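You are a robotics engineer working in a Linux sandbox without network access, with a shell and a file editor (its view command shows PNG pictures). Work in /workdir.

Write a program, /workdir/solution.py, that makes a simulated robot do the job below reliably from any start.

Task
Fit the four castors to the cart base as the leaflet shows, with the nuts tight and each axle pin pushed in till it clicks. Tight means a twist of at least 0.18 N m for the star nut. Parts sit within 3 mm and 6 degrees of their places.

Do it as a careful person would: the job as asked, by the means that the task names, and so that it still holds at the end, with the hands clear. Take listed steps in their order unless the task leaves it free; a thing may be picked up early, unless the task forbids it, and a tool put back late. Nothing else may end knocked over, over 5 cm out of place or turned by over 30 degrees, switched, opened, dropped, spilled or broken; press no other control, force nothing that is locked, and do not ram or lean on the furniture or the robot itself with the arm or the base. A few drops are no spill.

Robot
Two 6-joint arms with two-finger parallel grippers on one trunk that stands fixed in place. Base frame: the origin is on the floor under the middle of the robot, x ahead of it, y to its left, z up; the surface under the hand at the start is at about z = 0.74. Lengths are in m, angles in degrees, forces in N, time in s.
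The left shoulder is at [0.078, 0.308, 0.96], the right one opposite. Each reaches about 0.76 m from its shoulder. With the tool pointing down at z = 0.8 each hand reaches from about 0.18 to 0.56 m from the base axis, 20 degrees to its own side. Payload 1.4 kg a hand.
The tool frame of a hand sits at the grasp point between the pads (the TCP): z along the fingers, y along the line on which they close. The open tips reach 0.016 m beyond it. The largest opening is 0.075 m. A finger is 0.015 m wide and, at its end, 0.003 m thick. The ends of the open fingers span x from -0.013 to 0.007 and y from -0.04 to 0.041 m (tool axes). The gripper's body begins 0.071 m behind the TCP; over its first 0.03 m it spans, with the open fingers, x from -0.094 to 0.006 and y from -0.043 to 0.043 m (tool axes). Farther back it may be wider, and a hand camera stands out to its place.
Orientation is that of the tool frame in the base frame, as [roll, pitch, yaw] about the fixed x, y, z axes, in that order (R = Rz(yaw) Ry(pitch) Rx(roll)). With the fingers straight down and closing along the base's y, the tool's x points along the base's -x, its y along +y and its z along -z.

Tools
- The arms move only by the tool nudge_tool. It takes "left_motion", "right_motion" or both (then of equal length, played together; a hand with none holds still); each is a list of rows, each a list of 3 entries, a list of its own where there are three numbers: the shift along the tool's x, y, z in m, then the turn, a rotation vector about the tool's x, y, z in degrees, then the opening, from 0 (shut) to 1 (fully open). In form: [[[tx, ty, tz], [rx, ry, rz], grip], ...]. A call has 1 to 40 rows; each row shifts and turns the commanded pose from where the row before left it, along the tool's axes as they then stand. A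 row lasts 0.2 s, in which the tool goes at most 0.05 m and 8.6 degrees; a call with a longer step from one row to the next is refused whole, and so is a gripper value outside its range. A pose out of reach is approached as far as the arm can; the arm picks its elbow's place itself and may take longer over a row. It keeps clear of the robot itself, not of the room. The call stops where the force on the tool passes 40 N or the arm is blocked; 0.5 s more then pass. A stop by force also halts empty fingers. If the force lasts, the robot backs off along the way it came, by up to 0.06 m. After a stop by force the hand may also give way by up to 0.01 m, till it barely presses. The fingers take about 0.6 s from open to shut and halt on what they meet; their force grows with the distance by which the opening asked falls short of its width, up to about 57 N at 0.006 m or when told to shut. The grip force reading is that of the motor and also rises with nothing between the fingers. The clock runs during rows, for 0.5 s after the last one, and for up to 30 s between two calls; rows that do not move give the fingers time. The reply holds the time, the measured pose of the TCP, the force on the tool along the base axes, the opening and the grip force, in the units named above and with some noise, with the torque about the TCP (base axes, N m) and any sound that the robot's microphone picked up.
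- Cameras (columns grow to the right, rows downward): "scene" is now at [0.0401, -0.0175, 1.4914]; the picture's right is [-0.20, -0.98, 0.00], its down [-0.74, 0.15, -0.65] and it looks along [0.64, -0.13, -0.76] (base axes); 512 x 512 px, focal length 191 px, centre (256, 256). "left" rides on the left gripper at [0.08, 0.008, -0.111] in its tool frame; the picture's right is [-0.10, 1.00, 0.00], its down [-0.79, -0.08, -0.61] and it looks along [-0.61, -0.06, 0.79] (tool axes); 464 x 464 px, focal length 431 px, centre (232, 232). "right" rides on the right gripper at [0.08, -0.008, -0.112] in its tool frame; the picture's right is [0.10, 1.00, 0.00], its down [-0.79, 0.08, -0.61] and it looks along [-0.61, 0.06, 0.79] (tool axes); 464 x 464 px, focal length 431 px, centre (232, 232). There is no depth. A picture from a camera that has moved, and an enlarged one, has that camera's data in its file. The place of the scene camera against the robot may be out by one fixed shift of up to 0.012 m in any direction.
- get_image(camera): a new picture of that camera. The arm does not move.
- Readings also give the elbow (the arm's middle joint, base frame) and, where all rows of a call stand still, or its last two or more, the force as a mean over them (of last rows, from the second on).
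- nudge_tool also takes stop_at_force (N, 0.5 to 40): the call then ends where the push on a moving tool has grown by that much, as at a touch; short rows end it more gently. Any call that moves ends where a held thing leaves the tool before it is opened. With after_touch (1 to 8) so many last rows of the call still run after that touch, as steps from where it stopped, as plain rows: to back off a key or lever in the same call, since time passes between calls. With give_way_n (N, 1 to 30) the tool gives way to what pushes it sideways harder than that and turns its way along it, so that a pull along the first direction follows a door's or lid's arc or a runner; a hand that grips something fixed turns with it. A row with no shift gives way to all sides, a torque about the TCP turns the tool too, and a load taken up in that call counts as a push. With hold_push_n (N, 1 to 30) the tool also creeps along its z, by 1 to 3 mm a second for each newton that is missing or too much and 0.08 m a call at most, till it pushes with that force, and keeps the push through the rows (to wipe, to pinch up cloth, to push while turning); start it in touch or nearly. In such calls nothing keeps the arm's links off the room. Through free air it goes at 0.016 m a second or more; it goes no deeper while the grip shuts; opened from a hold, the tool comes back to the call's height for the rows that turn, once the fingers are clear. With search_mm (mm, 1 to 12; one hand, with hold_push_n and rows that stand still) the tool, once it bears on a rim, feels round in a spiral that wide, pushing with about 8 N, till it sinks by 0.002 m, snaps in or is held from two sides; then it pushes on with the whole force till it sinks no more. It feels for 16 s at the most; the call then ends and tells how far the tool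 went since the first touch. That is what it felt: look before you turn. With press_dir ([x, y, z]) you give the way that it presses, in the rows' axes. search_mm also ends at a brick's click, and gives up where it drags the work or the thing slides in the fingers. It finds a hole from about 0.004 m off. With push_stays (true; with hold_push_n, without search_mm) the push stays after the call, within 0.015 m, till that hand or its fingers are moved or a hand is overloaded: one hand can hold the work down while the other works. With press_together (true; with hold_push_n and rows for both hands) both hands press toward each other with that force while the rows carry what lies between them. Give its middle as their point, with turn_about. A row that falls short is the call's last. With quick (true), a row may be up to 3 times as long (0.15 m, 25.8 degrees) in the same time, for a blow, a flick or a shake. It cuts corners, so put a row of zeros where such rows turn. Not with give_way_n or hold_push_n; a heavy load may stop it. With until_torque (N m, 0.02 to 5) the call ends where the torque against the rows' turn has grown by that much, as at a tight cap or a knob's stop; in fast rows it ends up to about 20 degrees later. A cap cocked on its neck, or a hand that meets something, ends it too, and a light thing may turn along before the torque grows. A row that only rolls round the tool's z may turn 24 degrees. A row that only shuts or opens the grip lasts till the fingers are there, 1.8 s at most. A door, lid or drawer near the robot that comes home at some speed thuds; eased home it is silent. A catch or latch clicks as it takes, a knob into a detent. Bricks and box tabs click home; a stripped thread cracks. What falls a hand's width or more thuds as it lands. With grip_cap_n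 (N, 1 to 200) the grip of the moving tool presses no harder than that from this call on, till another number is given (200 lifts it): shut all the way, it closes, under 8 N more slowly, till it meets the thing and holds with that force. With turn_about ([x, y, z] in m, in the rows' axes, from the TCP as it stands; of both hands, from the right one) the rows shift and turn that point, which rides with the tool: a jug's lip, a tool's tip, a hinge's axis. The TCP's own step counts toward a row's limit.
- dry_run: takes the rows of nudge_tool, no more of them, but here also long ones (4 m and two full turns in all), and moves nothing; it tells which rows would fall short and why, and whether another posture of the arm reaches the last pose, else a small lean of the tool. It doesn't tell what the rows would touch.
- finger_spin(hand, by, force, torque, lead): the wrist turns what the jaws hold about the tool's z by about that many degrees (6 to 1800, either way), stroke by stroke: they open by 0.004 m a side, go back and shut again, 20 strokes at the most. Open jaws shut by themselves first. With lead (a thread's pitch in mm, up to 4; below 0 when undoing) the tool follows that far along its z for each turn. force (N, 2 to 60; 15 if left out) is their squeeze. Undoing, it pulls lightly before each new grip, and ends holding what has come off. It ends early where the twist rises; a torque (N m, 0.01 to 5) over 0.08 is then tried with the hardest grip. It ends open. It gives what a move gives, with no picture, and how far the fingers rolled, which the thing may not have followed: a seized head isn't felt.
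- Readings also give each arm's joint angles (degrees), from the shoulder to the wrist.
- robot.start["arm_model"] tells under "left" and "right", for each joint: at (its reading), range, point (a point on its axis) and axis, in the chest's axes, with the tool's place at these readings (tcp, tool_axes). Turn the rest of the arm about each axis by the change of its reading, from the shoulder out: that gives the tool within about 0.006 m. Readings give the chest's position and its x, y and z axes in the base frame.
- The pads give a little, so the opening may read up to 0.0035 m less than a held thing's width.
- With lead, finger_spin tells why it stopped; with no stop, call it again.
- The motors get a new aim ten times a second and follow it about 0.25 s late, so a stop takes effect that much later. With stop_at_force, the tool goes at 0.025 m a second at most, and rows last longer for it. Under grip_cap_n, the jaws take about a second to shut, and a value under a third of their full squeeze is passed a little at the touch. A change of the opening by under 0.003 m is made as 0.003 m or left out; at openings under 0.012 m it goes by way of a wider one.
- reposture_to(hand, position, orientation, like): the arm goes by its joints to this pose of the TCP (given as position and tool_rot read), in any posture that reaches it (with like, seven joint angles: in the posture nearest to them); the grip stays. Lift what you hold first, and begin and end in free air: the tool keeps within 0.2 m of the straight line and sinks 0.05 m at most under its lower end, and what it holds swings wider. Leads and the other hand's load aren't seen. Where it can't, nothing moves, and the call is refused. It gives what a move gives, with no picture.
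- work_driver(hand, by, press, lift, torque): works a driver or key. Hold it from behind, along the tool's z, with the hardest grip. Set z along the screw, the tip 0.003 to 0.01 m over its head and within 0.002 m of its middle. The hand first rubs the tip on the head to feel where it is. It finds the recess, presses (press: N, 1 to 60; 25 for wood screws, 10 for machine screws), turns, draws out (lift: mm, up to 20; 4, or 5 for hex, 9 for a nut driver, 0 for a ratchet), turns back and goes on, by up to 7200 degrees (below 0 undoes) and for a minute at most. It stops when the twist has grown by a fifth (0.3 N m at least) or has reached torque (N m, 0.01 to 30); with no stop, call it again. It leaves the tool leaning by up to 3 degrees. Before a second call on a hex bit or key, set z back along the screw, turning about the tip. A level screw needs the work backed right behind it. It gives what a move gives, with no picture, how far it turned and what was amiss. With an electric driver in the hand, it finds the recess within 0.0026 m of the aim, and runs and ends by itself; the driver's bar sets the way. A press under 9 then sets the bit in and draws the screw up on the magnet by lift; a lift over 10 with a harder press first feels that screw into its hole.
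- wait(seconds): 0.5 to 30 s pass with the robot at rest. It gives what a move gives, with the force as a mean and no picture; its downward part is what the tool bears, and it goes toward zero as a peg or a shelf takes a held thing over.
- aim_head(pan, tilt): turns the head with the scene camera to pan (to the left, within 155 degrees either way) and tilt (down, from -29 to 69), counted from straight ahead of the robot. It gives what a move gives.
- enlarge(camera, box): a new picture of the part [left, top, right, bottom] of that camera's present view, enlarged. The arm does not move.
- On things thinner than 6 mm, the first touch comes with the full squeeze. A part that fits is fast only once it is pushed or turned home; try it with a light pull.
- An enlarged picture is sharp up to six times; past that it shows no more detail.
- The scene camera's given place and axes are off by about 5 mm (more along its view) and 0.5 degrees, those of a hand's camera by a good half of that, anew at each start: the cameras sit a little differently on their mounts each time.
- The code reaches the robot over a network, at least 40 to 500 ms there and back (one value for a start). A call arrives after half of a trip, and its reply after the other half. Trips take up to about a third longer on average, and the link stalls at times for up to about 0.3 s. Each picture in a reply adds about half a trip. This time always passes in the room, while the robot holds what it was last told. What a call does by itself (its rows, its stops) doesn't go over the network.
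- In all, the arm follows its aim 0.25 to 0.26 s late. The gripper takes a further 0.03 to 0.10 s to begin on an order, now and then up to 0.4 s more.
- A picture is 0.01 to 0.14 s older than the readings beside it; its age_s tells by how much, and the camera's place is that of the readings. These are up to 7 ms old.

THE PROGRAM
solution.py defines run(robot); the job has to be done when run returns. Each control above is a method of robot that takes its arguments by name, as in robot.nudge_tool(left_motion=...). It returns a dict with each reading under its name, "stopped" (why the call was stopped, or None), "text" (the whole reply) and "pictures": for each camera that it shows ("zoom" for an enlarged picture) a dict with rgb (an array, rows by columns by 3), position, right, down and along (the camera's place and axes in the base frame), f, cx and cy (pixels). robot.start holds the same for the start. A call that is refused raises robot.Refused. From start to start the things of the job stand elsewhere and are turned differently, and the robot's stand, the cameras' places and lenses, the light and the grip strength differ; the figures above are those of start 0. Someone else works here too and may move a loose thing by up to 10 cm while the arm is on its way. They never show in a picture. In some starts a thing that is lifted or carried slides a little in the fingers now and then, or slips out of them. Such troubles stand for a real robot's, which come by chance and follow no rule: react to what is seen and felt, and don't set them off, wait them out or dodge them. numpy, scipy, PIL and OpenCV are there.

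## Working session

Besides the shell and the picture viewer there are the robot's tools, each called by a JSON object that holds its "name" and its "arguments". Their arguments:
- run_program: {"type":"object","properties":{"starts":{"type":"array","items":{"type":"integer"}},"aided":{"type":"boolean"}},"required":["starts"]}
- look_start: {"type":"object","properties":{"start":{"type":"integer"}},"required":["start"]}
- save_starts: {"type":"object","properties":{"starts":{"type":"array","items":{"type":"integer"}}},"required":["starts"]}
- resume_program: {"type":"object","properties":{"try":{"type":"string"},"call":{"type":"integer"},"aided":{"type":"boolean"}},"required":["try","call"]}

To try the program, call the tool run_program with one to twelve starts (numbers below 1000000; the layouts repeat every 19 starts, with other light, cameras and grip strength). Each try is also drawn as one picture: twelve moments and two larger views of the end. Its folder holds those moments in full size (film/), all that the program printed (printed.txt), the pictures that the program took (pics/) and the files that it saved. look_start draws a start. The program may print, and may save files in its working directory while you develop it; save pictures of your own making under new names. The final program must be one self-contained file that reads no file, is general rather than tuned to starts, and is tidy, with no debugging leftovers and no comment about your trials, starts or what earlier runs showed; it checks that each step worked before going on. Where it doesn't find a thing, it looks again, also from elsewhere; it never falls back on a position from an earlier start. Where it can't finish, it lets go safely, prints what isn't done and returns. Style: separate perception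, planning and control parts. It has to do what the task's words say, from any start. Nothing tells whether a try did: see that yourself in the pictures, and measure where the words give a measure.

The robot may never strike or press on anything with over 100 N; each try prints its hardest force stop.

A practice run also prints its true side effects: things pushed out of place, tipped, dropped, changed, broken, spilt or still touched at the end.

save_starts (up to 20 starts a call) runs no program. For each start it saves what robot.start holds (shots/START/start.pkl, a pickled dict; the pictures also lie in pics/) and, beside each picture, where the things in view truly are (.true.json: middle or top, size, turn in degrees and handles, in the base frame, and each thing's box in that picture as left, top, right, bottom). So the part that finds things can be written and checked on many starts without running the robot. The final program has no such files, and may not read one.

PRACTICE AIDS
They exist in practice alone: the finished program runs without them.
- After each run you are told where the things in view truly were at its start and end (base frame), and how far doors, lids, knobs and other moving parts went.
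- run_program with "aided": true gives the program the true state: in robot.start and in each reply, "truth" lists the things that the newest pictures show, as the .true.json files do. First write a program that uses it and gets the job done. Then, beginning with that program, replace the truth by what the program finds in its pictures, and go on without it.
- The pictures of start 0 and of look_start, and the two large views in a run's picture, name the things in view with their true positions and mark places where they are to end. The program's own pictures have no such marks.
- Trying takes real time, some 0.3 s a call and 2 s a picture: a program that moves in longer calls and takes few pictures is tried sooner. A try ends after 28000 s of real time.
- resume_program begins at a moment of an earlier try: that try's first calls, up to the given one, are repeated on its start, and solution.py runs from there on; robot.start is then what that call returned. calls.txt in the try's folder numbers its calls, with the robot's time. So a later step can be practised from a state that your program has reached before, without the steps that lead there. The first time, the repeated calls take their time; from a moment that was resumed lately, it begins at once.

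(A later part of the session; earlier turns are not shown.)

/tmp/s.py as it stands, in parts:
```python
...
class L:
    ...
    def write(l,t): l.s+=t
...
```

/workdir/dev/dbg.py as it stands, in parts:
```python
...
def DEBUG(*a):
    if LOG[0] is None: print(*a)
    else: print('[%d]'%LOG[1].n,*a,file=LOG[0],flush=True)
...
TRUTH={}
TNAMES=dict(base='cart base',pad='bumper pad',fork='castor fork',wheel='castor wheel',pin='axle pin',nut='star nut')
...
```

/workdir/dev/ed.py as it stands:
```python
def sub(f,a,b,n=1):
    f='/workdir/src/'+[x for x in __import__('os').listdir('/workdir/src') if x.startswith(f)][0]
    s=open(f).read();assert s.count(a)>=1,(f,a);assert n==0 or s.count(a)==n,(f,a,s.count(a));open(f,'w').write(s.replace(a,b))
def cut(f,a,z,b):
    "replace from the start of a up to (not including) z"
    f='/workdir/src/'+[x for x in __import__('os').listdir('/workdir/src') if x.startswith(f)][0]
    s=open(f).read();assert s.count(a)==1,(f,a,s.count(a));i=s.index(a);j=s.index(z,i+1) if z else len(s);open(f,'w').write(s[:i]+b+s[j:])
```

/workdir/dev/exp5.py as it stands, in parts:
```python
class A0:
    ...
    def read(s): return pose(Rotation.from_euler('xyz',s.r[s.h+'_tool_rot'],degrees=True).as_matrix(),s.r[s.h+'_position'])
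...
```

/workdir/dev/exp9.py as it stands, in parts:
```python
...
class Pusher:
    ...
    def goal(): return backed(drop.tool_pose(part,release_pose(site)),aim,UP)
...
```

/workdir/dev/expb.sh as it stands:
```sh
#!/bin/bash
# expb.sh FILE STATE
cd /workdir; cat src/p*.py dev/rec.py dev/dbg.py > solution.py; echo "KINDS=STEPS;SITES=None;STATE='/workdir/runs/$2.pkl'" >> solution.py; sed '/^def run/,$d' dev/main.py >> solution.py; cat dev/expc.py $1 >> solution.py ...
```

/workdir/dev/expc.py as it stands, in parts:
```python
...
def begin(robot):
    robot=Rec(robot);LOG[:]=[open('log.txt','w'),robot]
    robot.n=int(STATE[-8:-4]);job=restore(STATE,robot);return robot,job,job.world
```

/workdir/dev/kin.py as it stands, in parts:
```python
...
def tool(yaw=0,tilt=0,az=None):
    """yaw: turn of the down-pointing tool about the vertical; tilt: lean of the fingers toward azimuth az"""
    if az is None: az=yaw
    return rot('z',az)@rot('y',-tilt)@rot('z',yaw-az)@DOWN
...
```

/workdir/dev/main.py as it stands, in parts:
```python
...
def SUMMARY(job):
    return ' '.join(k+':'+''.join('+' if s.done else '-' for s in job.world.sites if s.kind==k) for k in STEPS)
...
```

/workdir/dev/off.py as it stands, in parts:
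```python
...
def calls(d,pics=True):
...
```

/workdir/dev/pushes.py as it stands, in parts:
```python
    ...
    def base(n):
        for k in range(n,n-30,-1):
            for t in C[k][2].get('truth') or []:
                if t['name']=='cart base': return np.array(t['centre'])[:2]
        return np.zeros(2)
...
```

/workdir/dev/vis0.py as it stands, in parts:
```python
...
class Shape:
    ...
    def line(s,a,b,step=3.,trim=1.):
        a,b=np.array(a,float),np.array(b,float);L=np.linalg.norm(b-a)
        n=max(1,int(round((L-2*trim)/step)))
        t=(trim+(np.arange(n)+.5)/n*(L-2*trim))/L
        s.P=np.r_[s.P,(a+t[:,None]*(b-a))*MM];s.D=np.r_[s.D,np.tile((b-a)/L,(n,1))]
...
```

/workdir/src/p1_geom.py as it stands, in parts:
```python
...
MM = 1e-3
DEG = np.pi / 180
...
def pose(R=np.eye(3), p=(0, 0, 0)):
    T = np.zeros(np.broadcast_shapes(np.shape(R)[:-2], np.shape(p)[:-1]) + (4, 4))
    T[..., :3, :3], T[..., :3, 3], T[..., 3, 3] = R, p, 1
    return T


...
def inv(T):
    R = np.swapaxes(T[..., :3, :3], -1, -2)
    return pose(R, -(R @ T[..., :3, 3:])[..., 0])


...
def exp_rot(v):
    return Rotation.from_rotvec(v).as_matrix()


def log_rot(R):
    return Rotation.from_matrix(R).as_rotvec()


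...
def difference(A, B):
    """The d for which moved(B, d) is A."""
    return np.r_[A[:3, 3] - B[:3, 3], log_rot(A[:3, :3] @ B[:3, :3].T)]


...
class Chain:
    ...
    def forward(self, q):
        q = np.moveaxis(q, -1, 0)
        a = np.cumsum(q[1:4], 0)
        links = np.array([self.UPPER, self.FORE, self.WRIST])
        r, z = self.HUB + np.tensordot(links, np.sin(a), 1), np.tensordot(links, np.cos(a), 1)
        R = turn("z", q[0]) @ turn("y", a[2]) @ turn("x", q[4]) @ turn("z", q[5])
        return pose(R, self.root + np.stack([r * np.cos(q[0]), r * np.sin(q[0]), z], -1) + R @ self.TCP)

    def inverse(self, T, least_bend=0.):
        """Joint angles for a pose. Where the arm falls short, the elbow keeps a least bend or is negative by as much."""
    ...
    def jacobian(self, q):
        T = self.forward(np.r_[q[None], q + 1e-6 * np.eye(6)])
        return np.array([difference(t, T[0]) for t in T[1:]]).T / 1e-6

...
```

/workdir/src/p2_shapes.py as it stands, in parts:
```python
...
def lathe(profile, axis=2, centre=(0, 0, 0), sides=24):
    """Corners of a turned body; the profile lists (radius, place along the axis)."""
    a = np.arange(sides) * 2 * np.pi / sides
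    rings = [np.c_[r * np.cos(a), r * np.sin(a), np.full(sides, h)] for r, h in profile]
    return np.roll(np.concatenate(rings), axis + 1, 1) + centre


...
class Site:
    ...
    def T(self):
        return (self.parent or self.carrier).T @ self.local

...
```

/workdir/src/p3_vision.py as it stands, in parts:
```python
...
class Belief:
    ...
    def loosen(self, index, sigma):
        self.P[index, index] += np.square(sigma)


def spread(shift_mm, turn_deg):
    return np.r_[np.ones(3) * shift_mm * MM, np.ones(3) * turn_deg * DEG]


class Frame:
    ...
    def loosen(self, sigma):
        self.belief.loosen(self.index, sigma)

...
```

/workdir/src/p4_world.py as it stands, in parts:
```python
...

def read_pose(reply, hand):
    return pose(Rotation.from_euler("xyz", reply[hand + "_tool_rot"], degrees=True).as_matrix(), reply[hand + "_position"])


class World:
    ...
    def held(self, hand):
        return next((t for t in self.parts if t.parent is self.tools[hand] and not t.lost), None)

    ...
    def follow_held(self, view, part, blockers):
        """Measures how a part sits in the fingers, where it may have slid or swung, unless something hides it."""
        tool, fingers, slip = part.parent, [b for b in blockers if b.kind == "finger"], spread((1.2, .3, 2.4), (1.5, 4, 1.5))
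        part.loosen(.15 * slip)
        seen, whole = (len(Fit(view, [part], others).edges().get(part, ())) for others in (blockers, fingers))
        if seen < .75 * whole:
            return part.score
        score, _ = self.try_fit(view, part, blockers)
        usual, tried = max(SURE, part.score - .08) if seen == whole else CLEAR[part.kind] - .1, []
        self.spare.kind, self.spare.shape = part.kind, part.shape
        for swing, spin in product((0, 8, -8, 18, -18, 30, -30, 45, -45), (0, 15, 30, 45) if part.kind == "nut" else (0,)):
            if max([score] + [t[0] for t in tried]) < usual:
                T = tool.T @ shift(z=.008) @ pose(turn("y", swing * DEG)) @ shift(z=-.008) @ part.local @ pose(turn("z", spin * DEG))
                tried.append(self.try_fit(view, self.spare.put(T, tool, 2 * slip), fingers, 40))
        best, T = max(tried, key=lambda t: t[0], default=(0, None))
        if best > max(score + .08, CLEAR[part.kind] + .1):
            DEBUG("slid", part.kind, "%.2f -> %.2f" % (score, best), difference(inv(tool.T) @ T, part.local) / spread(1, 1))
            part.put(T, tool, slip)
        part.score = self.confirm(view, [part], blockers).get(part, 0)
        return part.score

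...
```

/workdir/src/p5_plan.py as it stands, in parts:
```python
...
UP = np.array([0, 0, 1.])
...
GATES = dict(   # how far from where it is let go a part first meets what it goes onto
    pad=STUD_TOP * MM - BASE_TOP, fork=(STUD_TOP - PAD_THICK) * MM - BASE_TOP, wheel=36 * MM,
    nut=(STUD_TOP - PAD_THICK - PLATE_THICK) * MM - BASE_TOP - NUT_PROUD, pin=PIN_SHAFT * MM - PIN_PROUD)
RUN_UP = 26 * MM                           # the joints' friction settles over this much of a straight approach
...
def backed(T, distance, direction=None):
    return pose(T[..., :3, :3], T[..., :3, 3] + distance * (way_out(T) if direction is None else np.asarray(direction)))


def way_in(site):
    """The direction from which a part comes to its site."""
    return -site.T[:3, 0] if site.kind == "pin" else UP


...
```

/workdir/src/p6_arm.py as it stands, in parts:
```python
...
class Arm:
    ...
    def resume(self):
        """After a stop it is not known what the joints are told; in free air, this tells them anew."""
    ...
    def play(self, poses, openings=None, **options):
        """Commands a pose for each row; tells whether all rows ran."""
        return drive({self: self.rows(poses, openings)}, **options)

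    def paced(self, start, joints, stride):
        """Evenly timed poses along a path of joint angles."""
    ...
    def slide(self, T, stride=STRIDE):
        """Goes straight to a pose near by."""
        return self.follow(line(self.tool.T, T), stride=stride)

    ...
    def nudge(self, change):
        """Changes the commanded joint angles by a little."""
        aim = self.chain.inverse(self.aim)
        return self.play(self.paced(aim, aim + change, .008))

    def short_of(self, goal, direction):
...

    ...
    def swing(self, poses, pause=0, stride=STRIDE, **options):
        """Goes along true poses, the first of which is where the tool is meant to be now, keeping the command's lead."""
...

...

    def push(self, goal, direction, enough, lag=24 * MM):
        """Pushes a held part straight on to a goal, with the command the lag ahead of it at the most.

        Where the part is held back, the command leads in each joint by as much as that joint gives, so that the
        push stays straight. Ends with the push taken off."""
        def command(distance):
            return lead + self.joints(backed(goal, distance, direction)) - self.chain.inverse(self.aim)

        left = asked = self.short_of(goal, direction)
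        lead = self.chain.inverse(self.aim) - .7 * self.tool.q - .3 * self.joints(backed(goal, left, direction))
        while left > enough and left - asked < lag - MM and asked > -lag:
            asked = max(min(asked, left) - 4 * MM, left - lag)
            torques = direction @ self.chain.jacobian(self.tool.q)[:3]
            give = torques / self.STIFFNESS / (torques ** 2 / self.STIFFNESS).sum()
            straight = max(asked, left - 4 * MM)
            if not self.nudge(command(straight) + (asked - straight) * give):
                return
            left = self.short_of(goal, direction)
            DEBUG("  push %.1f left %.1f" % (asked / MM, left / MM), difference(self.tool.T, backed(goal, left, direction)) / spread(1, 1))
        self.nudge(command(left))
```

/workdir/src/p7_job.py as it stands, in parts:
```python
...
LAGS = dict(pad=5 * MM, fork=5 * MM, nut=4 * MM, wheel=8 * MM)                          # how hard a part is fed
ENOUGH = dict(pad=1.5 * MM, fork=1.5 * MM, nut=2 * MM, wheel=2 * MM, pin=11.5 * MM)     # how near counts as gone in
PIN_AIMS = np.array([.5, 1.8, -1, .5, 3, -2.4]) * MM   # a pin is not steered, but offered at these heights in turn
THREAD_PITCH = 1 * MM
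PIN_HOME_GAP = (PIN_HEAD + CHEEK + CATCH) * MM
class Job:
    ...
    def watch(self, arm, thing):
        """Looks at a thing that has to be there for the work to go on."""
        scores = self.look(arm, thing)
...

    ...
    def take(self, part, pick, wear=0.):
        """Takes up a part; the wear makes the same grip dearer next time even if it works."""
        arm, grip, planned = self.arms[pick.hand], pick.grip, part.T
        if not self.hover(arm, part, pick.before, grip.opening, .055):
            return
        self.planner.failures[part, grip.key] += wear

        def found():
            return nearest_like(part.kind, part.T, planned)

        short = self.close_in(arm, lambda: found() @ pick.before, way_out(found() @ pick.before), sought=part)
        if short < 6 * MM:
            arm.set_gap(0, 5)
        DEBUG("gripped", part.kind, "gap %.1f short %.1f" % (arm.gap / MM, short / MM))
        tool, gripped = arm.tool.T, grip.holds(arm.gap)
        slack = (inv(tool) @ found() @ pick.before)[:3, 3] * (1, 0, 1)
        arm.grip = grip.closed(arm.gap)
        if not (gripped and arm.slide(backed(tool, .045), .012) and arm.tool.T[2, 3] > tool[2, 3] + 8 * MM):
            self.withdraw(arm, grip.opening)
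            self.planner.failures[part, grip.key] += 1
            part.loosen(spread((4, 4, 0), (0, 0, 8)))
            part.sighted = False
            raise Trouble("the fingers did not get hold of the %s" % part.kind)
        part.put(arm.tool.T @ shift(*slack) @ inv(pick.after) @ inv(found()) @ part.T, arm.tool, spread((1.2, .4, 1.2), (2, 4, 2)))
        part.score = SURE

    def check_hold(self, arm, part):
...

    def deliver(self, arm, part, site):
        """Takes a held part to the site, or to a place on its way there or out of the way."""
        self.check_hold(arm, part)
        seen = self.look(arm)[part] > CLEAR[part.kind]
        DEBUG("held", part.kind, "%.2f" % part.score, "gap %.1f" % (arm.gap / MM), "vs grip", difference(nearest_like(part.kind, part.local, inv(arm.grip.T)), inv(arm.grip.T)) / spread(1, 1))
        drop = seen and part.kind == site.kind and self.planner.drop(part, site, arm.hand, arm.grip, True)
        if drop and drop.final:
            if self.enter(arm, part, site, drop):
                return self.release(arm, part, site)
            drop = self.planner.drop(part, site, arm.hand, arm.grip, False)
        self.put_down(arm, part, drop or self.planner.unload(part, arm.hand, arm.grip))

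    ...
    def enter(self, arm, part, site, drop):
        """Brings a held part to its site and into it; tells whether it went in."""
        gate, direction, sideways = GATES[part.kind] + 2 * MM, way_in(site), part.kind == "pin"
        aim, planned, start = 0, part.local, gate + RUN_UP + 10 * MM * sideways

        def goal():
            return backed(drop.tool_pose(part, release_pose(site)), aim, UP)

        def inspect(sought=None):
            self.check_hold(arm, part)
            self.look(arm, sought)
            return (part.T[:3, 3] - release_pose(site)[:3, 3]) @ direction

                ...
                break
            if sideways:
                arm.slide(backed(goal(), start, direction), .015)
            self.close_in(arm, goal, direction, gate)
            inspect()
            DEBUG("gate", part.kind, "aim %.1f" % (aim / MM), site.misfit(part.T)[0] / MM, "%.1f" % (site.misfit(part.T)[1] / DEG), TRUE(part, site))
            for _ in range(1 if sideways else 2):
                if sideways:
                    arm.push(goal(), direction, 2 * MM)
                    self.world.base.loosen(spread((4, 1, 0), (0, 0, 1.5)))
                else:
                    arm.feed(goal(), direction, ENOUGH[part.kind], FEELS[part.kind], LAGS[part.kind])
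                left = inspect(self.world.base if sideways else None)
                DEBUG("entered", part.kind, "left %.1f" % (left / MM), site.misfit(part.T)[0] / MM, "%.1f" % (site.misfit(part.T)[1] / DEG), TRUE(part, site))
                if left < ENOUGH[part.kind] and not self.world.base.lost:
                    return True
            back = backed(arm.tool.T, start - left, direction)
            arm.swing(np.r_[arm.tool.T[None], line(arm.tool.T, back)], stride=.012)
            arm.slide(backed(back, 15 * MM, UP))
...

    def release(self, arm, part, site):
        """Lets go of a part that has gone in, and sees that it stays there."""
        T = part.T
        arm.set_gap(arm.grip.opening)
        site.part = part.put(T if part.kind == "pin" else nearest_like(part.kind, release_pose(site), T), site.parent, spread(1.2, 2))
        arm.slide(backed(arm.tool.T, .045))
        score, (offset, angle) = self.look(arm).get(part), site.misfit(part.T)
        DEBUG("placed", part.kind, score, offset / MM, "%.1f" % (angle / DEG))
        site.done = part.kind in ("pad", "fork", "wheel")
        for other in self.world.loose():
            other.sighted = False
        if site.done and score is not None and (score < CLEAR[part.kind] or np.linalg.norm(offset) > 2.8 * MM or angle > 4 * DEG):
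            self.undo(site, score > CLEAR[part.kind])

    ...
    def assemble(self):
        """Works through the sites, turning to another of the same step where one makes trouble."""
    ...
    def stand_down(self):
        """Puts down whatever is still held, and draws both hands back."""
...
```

```bash
cd /workdir && cp -r src src024 && cat > /tmp/ed1.py <<'E'
exec(open('/workdir/dev/ed.py').read())
s=open('/workdir/src/p6_arm.py').read()
s=s[:s.index('    def push(self')]+'''    def push(self, goal, direction, enough, lag, step, sways=np.eye(4)[None]):
        """Pushes a held part straight on to a goal, with the command the lag ahead of it at the most.

        Where the part is held back, the command leads in each joint by as much as that joint gives, so that the
        push stays straight. With each step the tool goes through the sways. Ends with the push taken off."""
        def level(ahead=0.):
            return backed(goal, self.short_of(goal, direction) - ahead, direction)

        left = asked = self.short_of(goal, direction)
        lead = self.chain.inverse(self.aim) - .7 * self.tool.q - .3 * self.joints(level())
        while left > enough and left - asked < lag - MM and asked > -lag:
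            asked = max(min(asked, left) - step, left - lag)
            torques = direction @ self.chain.jacobian(self.tool.q)[:3]
            give = torques / self.STIFFNESS / (torques ** 2 / self.STIFFNESS).sum()
            straight = min(left - asked, 4 * MM)
            joints = lead + self.joints(sways @ level(straight)) - (left - asked - straight) * give
            if not self.play(self.paced(self.chain.inverse(self.aim), joints[0], .008) + list(self.chain.forward(joints[1:]))):
                break
            left = self.short_of(goal, direction)
            lead += .5 * (len(sways) > 1) * (self.joints(level()) - self.tool.q)
            DEBUG("  push %.1f left %.1f" % (asked / MM, left / MM), difference(self.tool.T, level()) / spread(1, 1))
        else:
            self.nudge(lead + self.joints(level()) - self.chain.inverse(self.aim))
        return self.short_of(goal, direction)

    def seek(self, direction):
        """Has the robot feel for a hole with the tip of what is held, against the direction."""
        self.play([self.aim] * 5, hold_push_n=3, search_mm=4, press_dir=(-direction @ self.aim[:3, :3]).tolist())
        self.aim, self.astray = self.read, True
'''
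open('/workdir/src/p6_arm.py','w').write(s)
sub('p7','''pin=11.5 * MM)     # how near counts as gone in
PIN_AIMS = np.array([.5, 1.8, -1, .5, 3, -2.4]) * MM   # a pin is not steered, but offered at these heights in turn
''','''pin=6.5 * MM)      # how near counts as gone in
PIN_AIMS = np.array([.2, 2]) * MM   # a pin is offered at these heights in turn, as its tip sinks once it has missed
PIN_CAUGHT = 13 * MM                # with no more than this to go, a pin is through the near cheek
WOBBLE = pose(exp_rot(np.r_[np.zeros((1, 3)), np.roll(lathe([(3.5, 0)], 0, sides=10), 2, 0), np.zeros((2, 3))] * DEG))
''')
sub('p7','''        gate, direction, sideways = GATES[part.kind] + 2 * MM, way_in(site), part.kind == "pin"
        aim, planned, start = 0, part.local, gate + RUN_UP + 10 * MM * sideways
''','''        direction, sideways = way_in(site), part.kind == "pin"
        gate = GATES[part.kind] + (4 if sideways else 2) * MM
        aim, planned, start = 0, part.local, gate + RUN_UP + 8 * MM * sideways
''')
sub('p7','''            self.check_hold(arm, part)
            scores = self.watch(arm, self.world.base)
''','''            self.check_hold(arm, part)
            if arm.astray:
                arm.resume()
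            scores = self.watch(arm, self.world.base)
''')
sub('p7','''                    arm.push(goal(), direction, 2 * MM)
                    self.world.base.loosen(spread((4, 1, 0), (0, 0, 1.5)))
''','''                    self.thread(arm, site, goal())
''')
sub('p7','''    def release(self, arm, part, site):''','''    def thread(self, arm, site, goal):
        """Finds the hole in the near cheek with a held pin, and works the pin on into the wheel."""
        direction = way_in(site)
        if arm.push(goal, direction, PIN_CAUGHT - 2 * MM, 10 * MM, 3 * MM) > PIN_CAUGHT:
            arm.seek(direction)
            DEBUG("  sought left %.1f" % (arm.short_of(goal, direction) / MM), difference(arm.tool.T, goal) / spread(1, 1))
        if arm.short_of(goal, direction) < PIN_CAUGHT:
            arm.push(goal, direction, 0, 44 * MM, 9 * MM, site.T @ WOBBLE @ inv(site.T))
        self.world.base.loosen(spread((4, 1, 0), (0, 0, 1.5)))

    def release(self, arm, part, site):''')
sub('p7','arm.tool, spread((1.2, .4, 1.2), (2, 4, 2)))','arm.tool, spread((1.2, .4, 1.2), (2, swing_of(part), 2)))')
sub('p4','''def read_pose(''','''def swing_of(part):
    """By how many degrees a part may have swung in the fingers; pictures tell less of that than the grip does for a pin."""
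    return 1 if part.kind == "pin" else 4


def read_pose(''')
sub('p4','''        tool, fingers, slip = part.parent, [b for b in blockers if b.kind == "finger"], spread((1.2, .3, 2.4), (1.5, 4, 1.5))
''','''        tool, fingers = part.parent, [b for b in blockers if b.kind == "finger"]
        slip = spread((1.2, .3, 2.4), (1.5, swing_of(part), 1.5))
''')
E
python3 /tmp/ed1.py; sed -n 1,58p src/p1*.py | grep -A8 "def exp_rot\|def pose"; cat > /tmp/f.py <<'E'
exec(open('/workdir/dev/off.py').read())
print(np.array([log_rot(w[:3,:3]) for w in WOBBLE])/DEG)
E
python3 /tmp/f.py
```

```text
def pose(R=np.eye(3), p=(0, 0, 0)):
    T = np.zeros(np.broadcast_shapes(np.shape(R)[:-2], np.shape(p)[:-1]) + (4, 4))
    T[..., :3, :3], T[..., :3, 3], T[..., 3, 3] = R, p, 1
    return T


def shift(x=0., y=0., z=0.):
    return pose(p=(x, y, z))

--
def exp_rot(v):
    return Rotation.from_rotvec(v).as_matrix()


def log_rot(R):
    return Rotation.from_matrix(R).as_rotvec()


[[ 0.    0.    0.  ]
 [ 0.    1.08 -3.33]
 [ 0.    2.83 -2.06]
 [ 0.    3.5   0.  ]
 [ 0.    2.83  2.06]
 [ 0.    1.08  3.33]
 [ 0.   -1.08  3.33]
 [ 0.   -2.83  2.06]
 [ 0.   -3.5   0.  ]
 [ 0.   -2.83 -2.06]
 [ 0.   -1.08 -3.33]
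 [ 0.    0.    0.  ]
 [ 0.    0.    0.  ]]
```

```bash
cd /workdir && sed -i 's/np.roll(lathe(\[(3.5, 0)\], 0, sides=10), 2, 0)/lathe([(3.5, 0)], 0, sides=10)/' src/p7_job.py && cat > /tmp/f.py <<'E'
exec(open('/workdir/dev/off.py').read())
for run,n,h in (('024_start112',604,'left'),('024_start116',659,'right'),('024_start110',639,'right')):
    c=calls(run,False)
    for k in range(n-2,n+6):
        r=c[k][2]
        if h+'_position' in r:
            m=c[k][1].get(h+'_motion');print(k,c[k][0],np.array(r[h+'_position'])/MM,r[h+'_tool_rot'],r[h+'_ft_force'],'t',r['time'],m and np.linalg.norm(np.sum([x[0] for x in m],0))/MM)
    print(c[n][2]['text'][-420:])
E
python3 /tmp/f.py | cut -c1-420
```

```text
602 nudge_tool [284.3  91.9 830.8] [-167.1, 26.9, -176.0] [-0.2, 1.1, 0.4] t 887.2 4.441325419790804
604 nudge_tool [291.9  95.4 828.3] [-167.8, 20.0, -179.2] [-4.0, -2.1, -2.7] t 907.6 0.0
606 nudge_tool [282.4  92.  837.9] [-167.4, 26.3, -176.8] [1.2, -0.5, 0.0] t 910.2 39.61147996670953
607 nudge_tool [279.5  94.6 849.2] [-167.2, 26.5, -176.5] [-0.1, 0.2, -2.0] t 911.5 17.438677895934905
608 reposture_to [279.2  95.2 848.6] [-167.4, 26.4, -176.6] [0.2, -0.3, -1.1] t 912.5 None
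ght_finger_gap: 0.0305
right_grip_force: 0.1
right_joint angles: [-34.6, -17.3, 0.0, 127.5, 69.5, 90.4, -1.9]
right_elbow: [0.0119, -0.2669, 1.2119]
left joints allow a turn about the tool's z of: [160.0, -80.0]
the left tool went since the first touch: [0.0026, 0.0021, 0.0004]
chest position: [-0.0002, 0.0001, 0.9598]
chest axes: [[1.0, 0.0, 0.0001], [0.0, 1.0, 0.0], [-0.0001, 0.0, 1.0]]
head pan, tilt: [-0.1, 56.1]
657 nudge_tool [294.1 146.3 829.2] [174.4, 9.7, 177.2] [-0.9, -1.5, -1.1] t 919.6 3.7168293411986624
659 nudge_tool [302.9 151.1 831.9] [176.4, 2.9, 179.8] [-2.8, 4.8, -1.3] t 939.4 0.0
661 nudge_tool [298.9 146.1 826.2] [176.4, 8.3, 177.7] [-0.9, -2.1, -1.8] t 941.9 38.07535365197209
662 nudge_tool [296.7 148.2 844.3] [175.8, 8.4, 177.7] [1.6, 2.6, -0.9] t 943.1 16.735728967477684
663 reposture_to [297.7 148.4 845.1] [175.7, 8.6, 177.6] [1.6, 3.2, 1.0] t 944.1 None

right_finger_gap: 0.0124
right_grip_force: 53.0
right_joint angles: [57.7, 67.0, 0.0, 34.4, 74.0, 90.6, 57.9]
right_elbow: [0.2001, -0.078, 1.063]
right joints allow a turn about the tool's z of: [60.0, -10.0]
the right tool went since the first touch: [0.002, 0.0008, -0.0019]
chest position: [-0.0001, -0.0001, 0.9601]
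chest axes: [[1.0, 0.0, 0.0001], [0.0, 1.0, 0.0], [-0.0001, 0.0, 1.0]]
head pan, tilt: [0.1, 56.1]
637 nudge_tool [ 388.3 -149.6  829.7] [179.9, 14.7, 176.5] [0.4, 0.4, -0.2] t 849.0 4.309709556079516
639 nudge_tool [ 375.9 -149.1  834.2] [178.9, 18.9, 175.7] [1.1, 0.6, -1.3] t 855.9 0.0
641 nudge_tool [ 420.3 -147.9  836. ] [178.9, 18.8, 175.6] [-1.9, -0.8, -0.1] t 858.0 47.90584040456809
642 nudge_tool [ 416.  -149.4  841.3] [179.7, 17.3, 175.9] [0.2, 0.1, -1.5] t 858.8 14.965663172355168
643 reposture_to [ 415.7 -149.4  841. ] [179.8, 17.2, 175.9] [-1.8, -0.6, 0.0] t 859.6 None
: [0.1521, -0.255, 1.2109]
right joints allow a turn about the tool's z of: [90.0, -150.0]
the right tool went since the first touch: [-0.0078, -0.0003, 0.0008]
chest position: [-0.0001, 0.0002, 0.9599]
chest axes: [[1.0, 0.0, 0.0], [0.0, 1.0, 0.0], [0.0, 0.0, 1.0]]
head pan, tilt: [0.0, 55.9]
stopped in row 5 (right hand): it sank and bears again, or is held from two sides; the commanded pose is now the measured one
```

```bash
cd /workdir && cat > /tmp/ed2.py <<'E'
exec(open('/workdir/dev/ed.py').read())
s=open('/workdir/src/p6_arm.py').read()
s=s[:s.index('    def seek(self')]+'''    def seek(self, direction):
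        """Has the robot feel for a hole with the tip of what is held, against the direction; tells whether it sank in."""
        if self.play([self.aim] * 5, hold_push_n=3, search_mm=4, press_dir=(-direction @ self.aim[:3, :3]).tolist()):
            self.play([backed(self.aim, creep, direction) for creep in (.015, .03)])
        self.aim, self.astray = self.read, True
        return "it sank" in self.text
'''
open('/workdir/src/p6_arm.py','w').write(s)
cut('p7','        if arm.push(goal, direction, PIN_CAUGHT - 2','        self.world.base.loosen(spread((4, 1, 0)','''        if arm.push(goal, direction, PIN_CAUGHT - 2 * MM, 10 * MM, 3 * MM) < PIN_CAUGHT or arm.seek(direction):
            arm.push(goal, direction, 0, 44 * MM, 9 * MM, site.T @ WOBBLE @ inv(site.T))
''')
E
python3 /tmp/ed2.py; grep -A9 "def thread" src/p7*.py; cat > dev/exp10.py <<'E'
exec_=None
def true_rel(part,site):
    tr=TRUTH.get('t') or []
    def near(t):
        c=[x for x in tr if x['name']==TNAMES[t.kind] and np.linalg.norm(np.array(x['centre'])-t.middle)<.05]
        return min(c,key=lambda x:np.linalg.norm(np.array(x['centre'])-t.middle)) if c else None
    p,f=near(part),near(site.parent)
    if not(p and f): return np.full(4,np.nan)
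    return np.r_[site.T[:3,:3].T@(np.array(p['centre'])-f['centre'])/MM-(-7.3,25,13),p.get('tilt',np.nan)-90]
_enter=Job.enter;_thread=Job.thread;N=[0];SEEK=[0]
def thread(self,arm,site,goal):
    part=self.world.held(arm.hand);a=true_rel(part,site);n=arm.robot.n;was=arm.astray
    if N[0]%2: goal=backed(goal,2.5*MM*(-1)**(N[0]//2),UP)
    _thread(self,arm,site,goal);print(N[0],'seek' if arm.astray else '    ',arm.robot.n-n,'calls; true gate',a.round(),'end',true_rel(part,site).round())
def enter(self,arm,part,site,drop):
    while True:
        N[0]+=1;ok=_enter(self,arm,part,site,drop)
        if N[0]>=10 or not ok: return ok
        d=way_in(site);back=backed(arm.tool.T,.055,d)
        arm.swing(np.r_[arm.tool.T[None],line(arm.tool.T,back)],stride=.012);arm.slide(backed(back,15*MM,UP))
        if N[0]%3==0: return False
def run(robot):
    robot,job,W=begin(robot);Job.enter=enter;Job.thread=thread;Job.review=lambda s,k:None
    try: job.assemble()
    except Trouble as t: print('FAILED',t)
    job.stand_down();print(SUMMARY(job))
E
dev/expb.sh dev/exp10.py 024_start120/state_0387
```

```text
    def thread(self, arm, site, goal):
        """Finds the hole in the near cheek with a held pin, and works the pin on into the wheel."""
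        direction = way_in(site)
        if arm.push(goal, direction, PIN_CAUGHT - 2 * MM, 10 * MM, 3 * MM) < PIN_CAUGHT or arm.seek(direction):
            arm.push(goal, direction, 0, 44 * MM, 9 * MM, site.T @ WOBBLE @ inv(site.T))
        self.world.base.loosen(spread((4, 1, 0), (0, 0, 1.5)))

    def release(self, arm, part, site):
        """Lets go of a part that has gone in, and sees that it stays there."""
        T = part.T
```

{"name": "resume_program", "arguments": {"try": "024_start120", "call": 387, "aided": true}}

```text
start 120: the program ran to its end; ended at 1383 s after 400 calls; force stops 0; side effects: none; picture: runs/025_start120/film.png
truly, at the start (base frame, m): cart base middle [0.545, -0.08, 0.773], turned -90.0 degrees; bumper pad middle [0.392, 0.298, 0.753], turned -90.0 degrees; castor fork middle [0.392, 0.16, 0.771], turned -90.0 degrees; castor wheel middle [0.392, -0.301, 0.776], turned -90.0 degrees; bumper pad middle [0.474, 0.298, 0.753], turned -90.0 degrees; castor fork middle [0.474, 0.16, 0.771], turned -90.0 degrees; castor wheel middle [0.474, -0.301, 0.776], turned -90.0 degrees; bumper pad middle [0.556, 0.298, 0.753], turned -90.0 degrees; castor fork middle [0.556, 0.16, 0.771], turned -90.0 degrees; castor wheel middle [0.556, -0.301, 0.776], turned -90.0 degrees; bumper pad middle [0.67, 0.305, 0.753], turned 94.0 degrees; castor fork middle [0.638, 0.16, 0.771], turned -90.0 degrees; castor wheel middle [0.638, -0.301, 0.776], turned -90.0 degrees; star nut middle [0.384, -0.428, 0.757], turned 66.0 degrees; axle pin middle [0.397, -0.385, 0.763], turned -90.0 degrees; star nut middle [0.455, -0.42, 0.757], turned 12.0 degrees
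truly, at the end (base frame, m): cart base middle [0.426, -0.088, 0.773], turned -91.0 degrees; bumper pad middle [0.347, -0.183, 0.779], turned -91.0 degrees; castor fork middle [0.346, -0.189, 0.805], turned 89.0 degrees; castor wheel middle [0.419, -0.296, 0.765], turned -72.0 degrees; bumper pad middle [0.473, 0.298, 0.753], turned -90.0 degrees; castor fork middle [0.473, 0.16, 0.771], turned -90.0 degrees; castor wheel middle [0.345, -0.214, 0.817], turned -91.0 degrees; bumper pad middle [0.555, 0.298, 0.753], turned -90.0 degrees; castor fork middle [0.555, 0.16, 0.771], turned -90.0 degrees; castor wheel middle [0.555, -0.3, 0.776], turned -90.0 degrees; bumper pad middle [0.669, 0.305, 0.753], turned 94.0 degrees; castor fork middle [0.637, 0.16, 0.771], turned -90.0 degrees; castor wheel middle [0.637, -0.3, 0.776], turned -90.0 degrees; star nut middle [0.347, -0.154, 0.795], turned 51.0 degrees; star nut middle [0.454, -0.42, 0.757], turned 12.0 degrees; star nut middle [0.45, -0.555, 0.748], turned 138.0 degrees
1 seek 12 calls; true gate [-31.   1.   0.   1.] end [-10.  -0.   1.  -2.]
2 seek 12 calls; true gate [-31.   1.  -2.  -7.] end [-10.  -0.   0.  -1.]
3 seek 8 calls; true gate [-31.   0.  -1. -11.] end [-26.   5. -13. -22.]
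3 seek 8 calls; true gate [-31.   0.  -1. -18.] end [-24.   8.  -8. -37.]
4      11 calls; true gate [-32.   0.   0.   1.] end [-11.   1.   0.   1.]
5 seek 12 calls; true gate [-31.   1.  -3.  -8.] end [-10.   1.   0.  -1.]
6 seek 12 calls; true gate [-32.   1.  -3. -11.] end [-10.  -0.   0.   0.]
7      10 calls; true gate [-31.   0.  -1.   1.] end [-10.  -0.   0.   1.]
8 seek 12 calls; true gate [-31.   1.  -2.  -9.] end [-10.  -0.   0.  -1.]
9 seek 12 calls; true gate [-31.   1.  -2. -12.] end [-10.  -0.   1.  -2.]
10      11 calls; true gate [-31.   1.   0.   2.] end [-11.  -1.   0.   1.]
pad:+ fork:+ nut:+ wheel:+ pin:+
```

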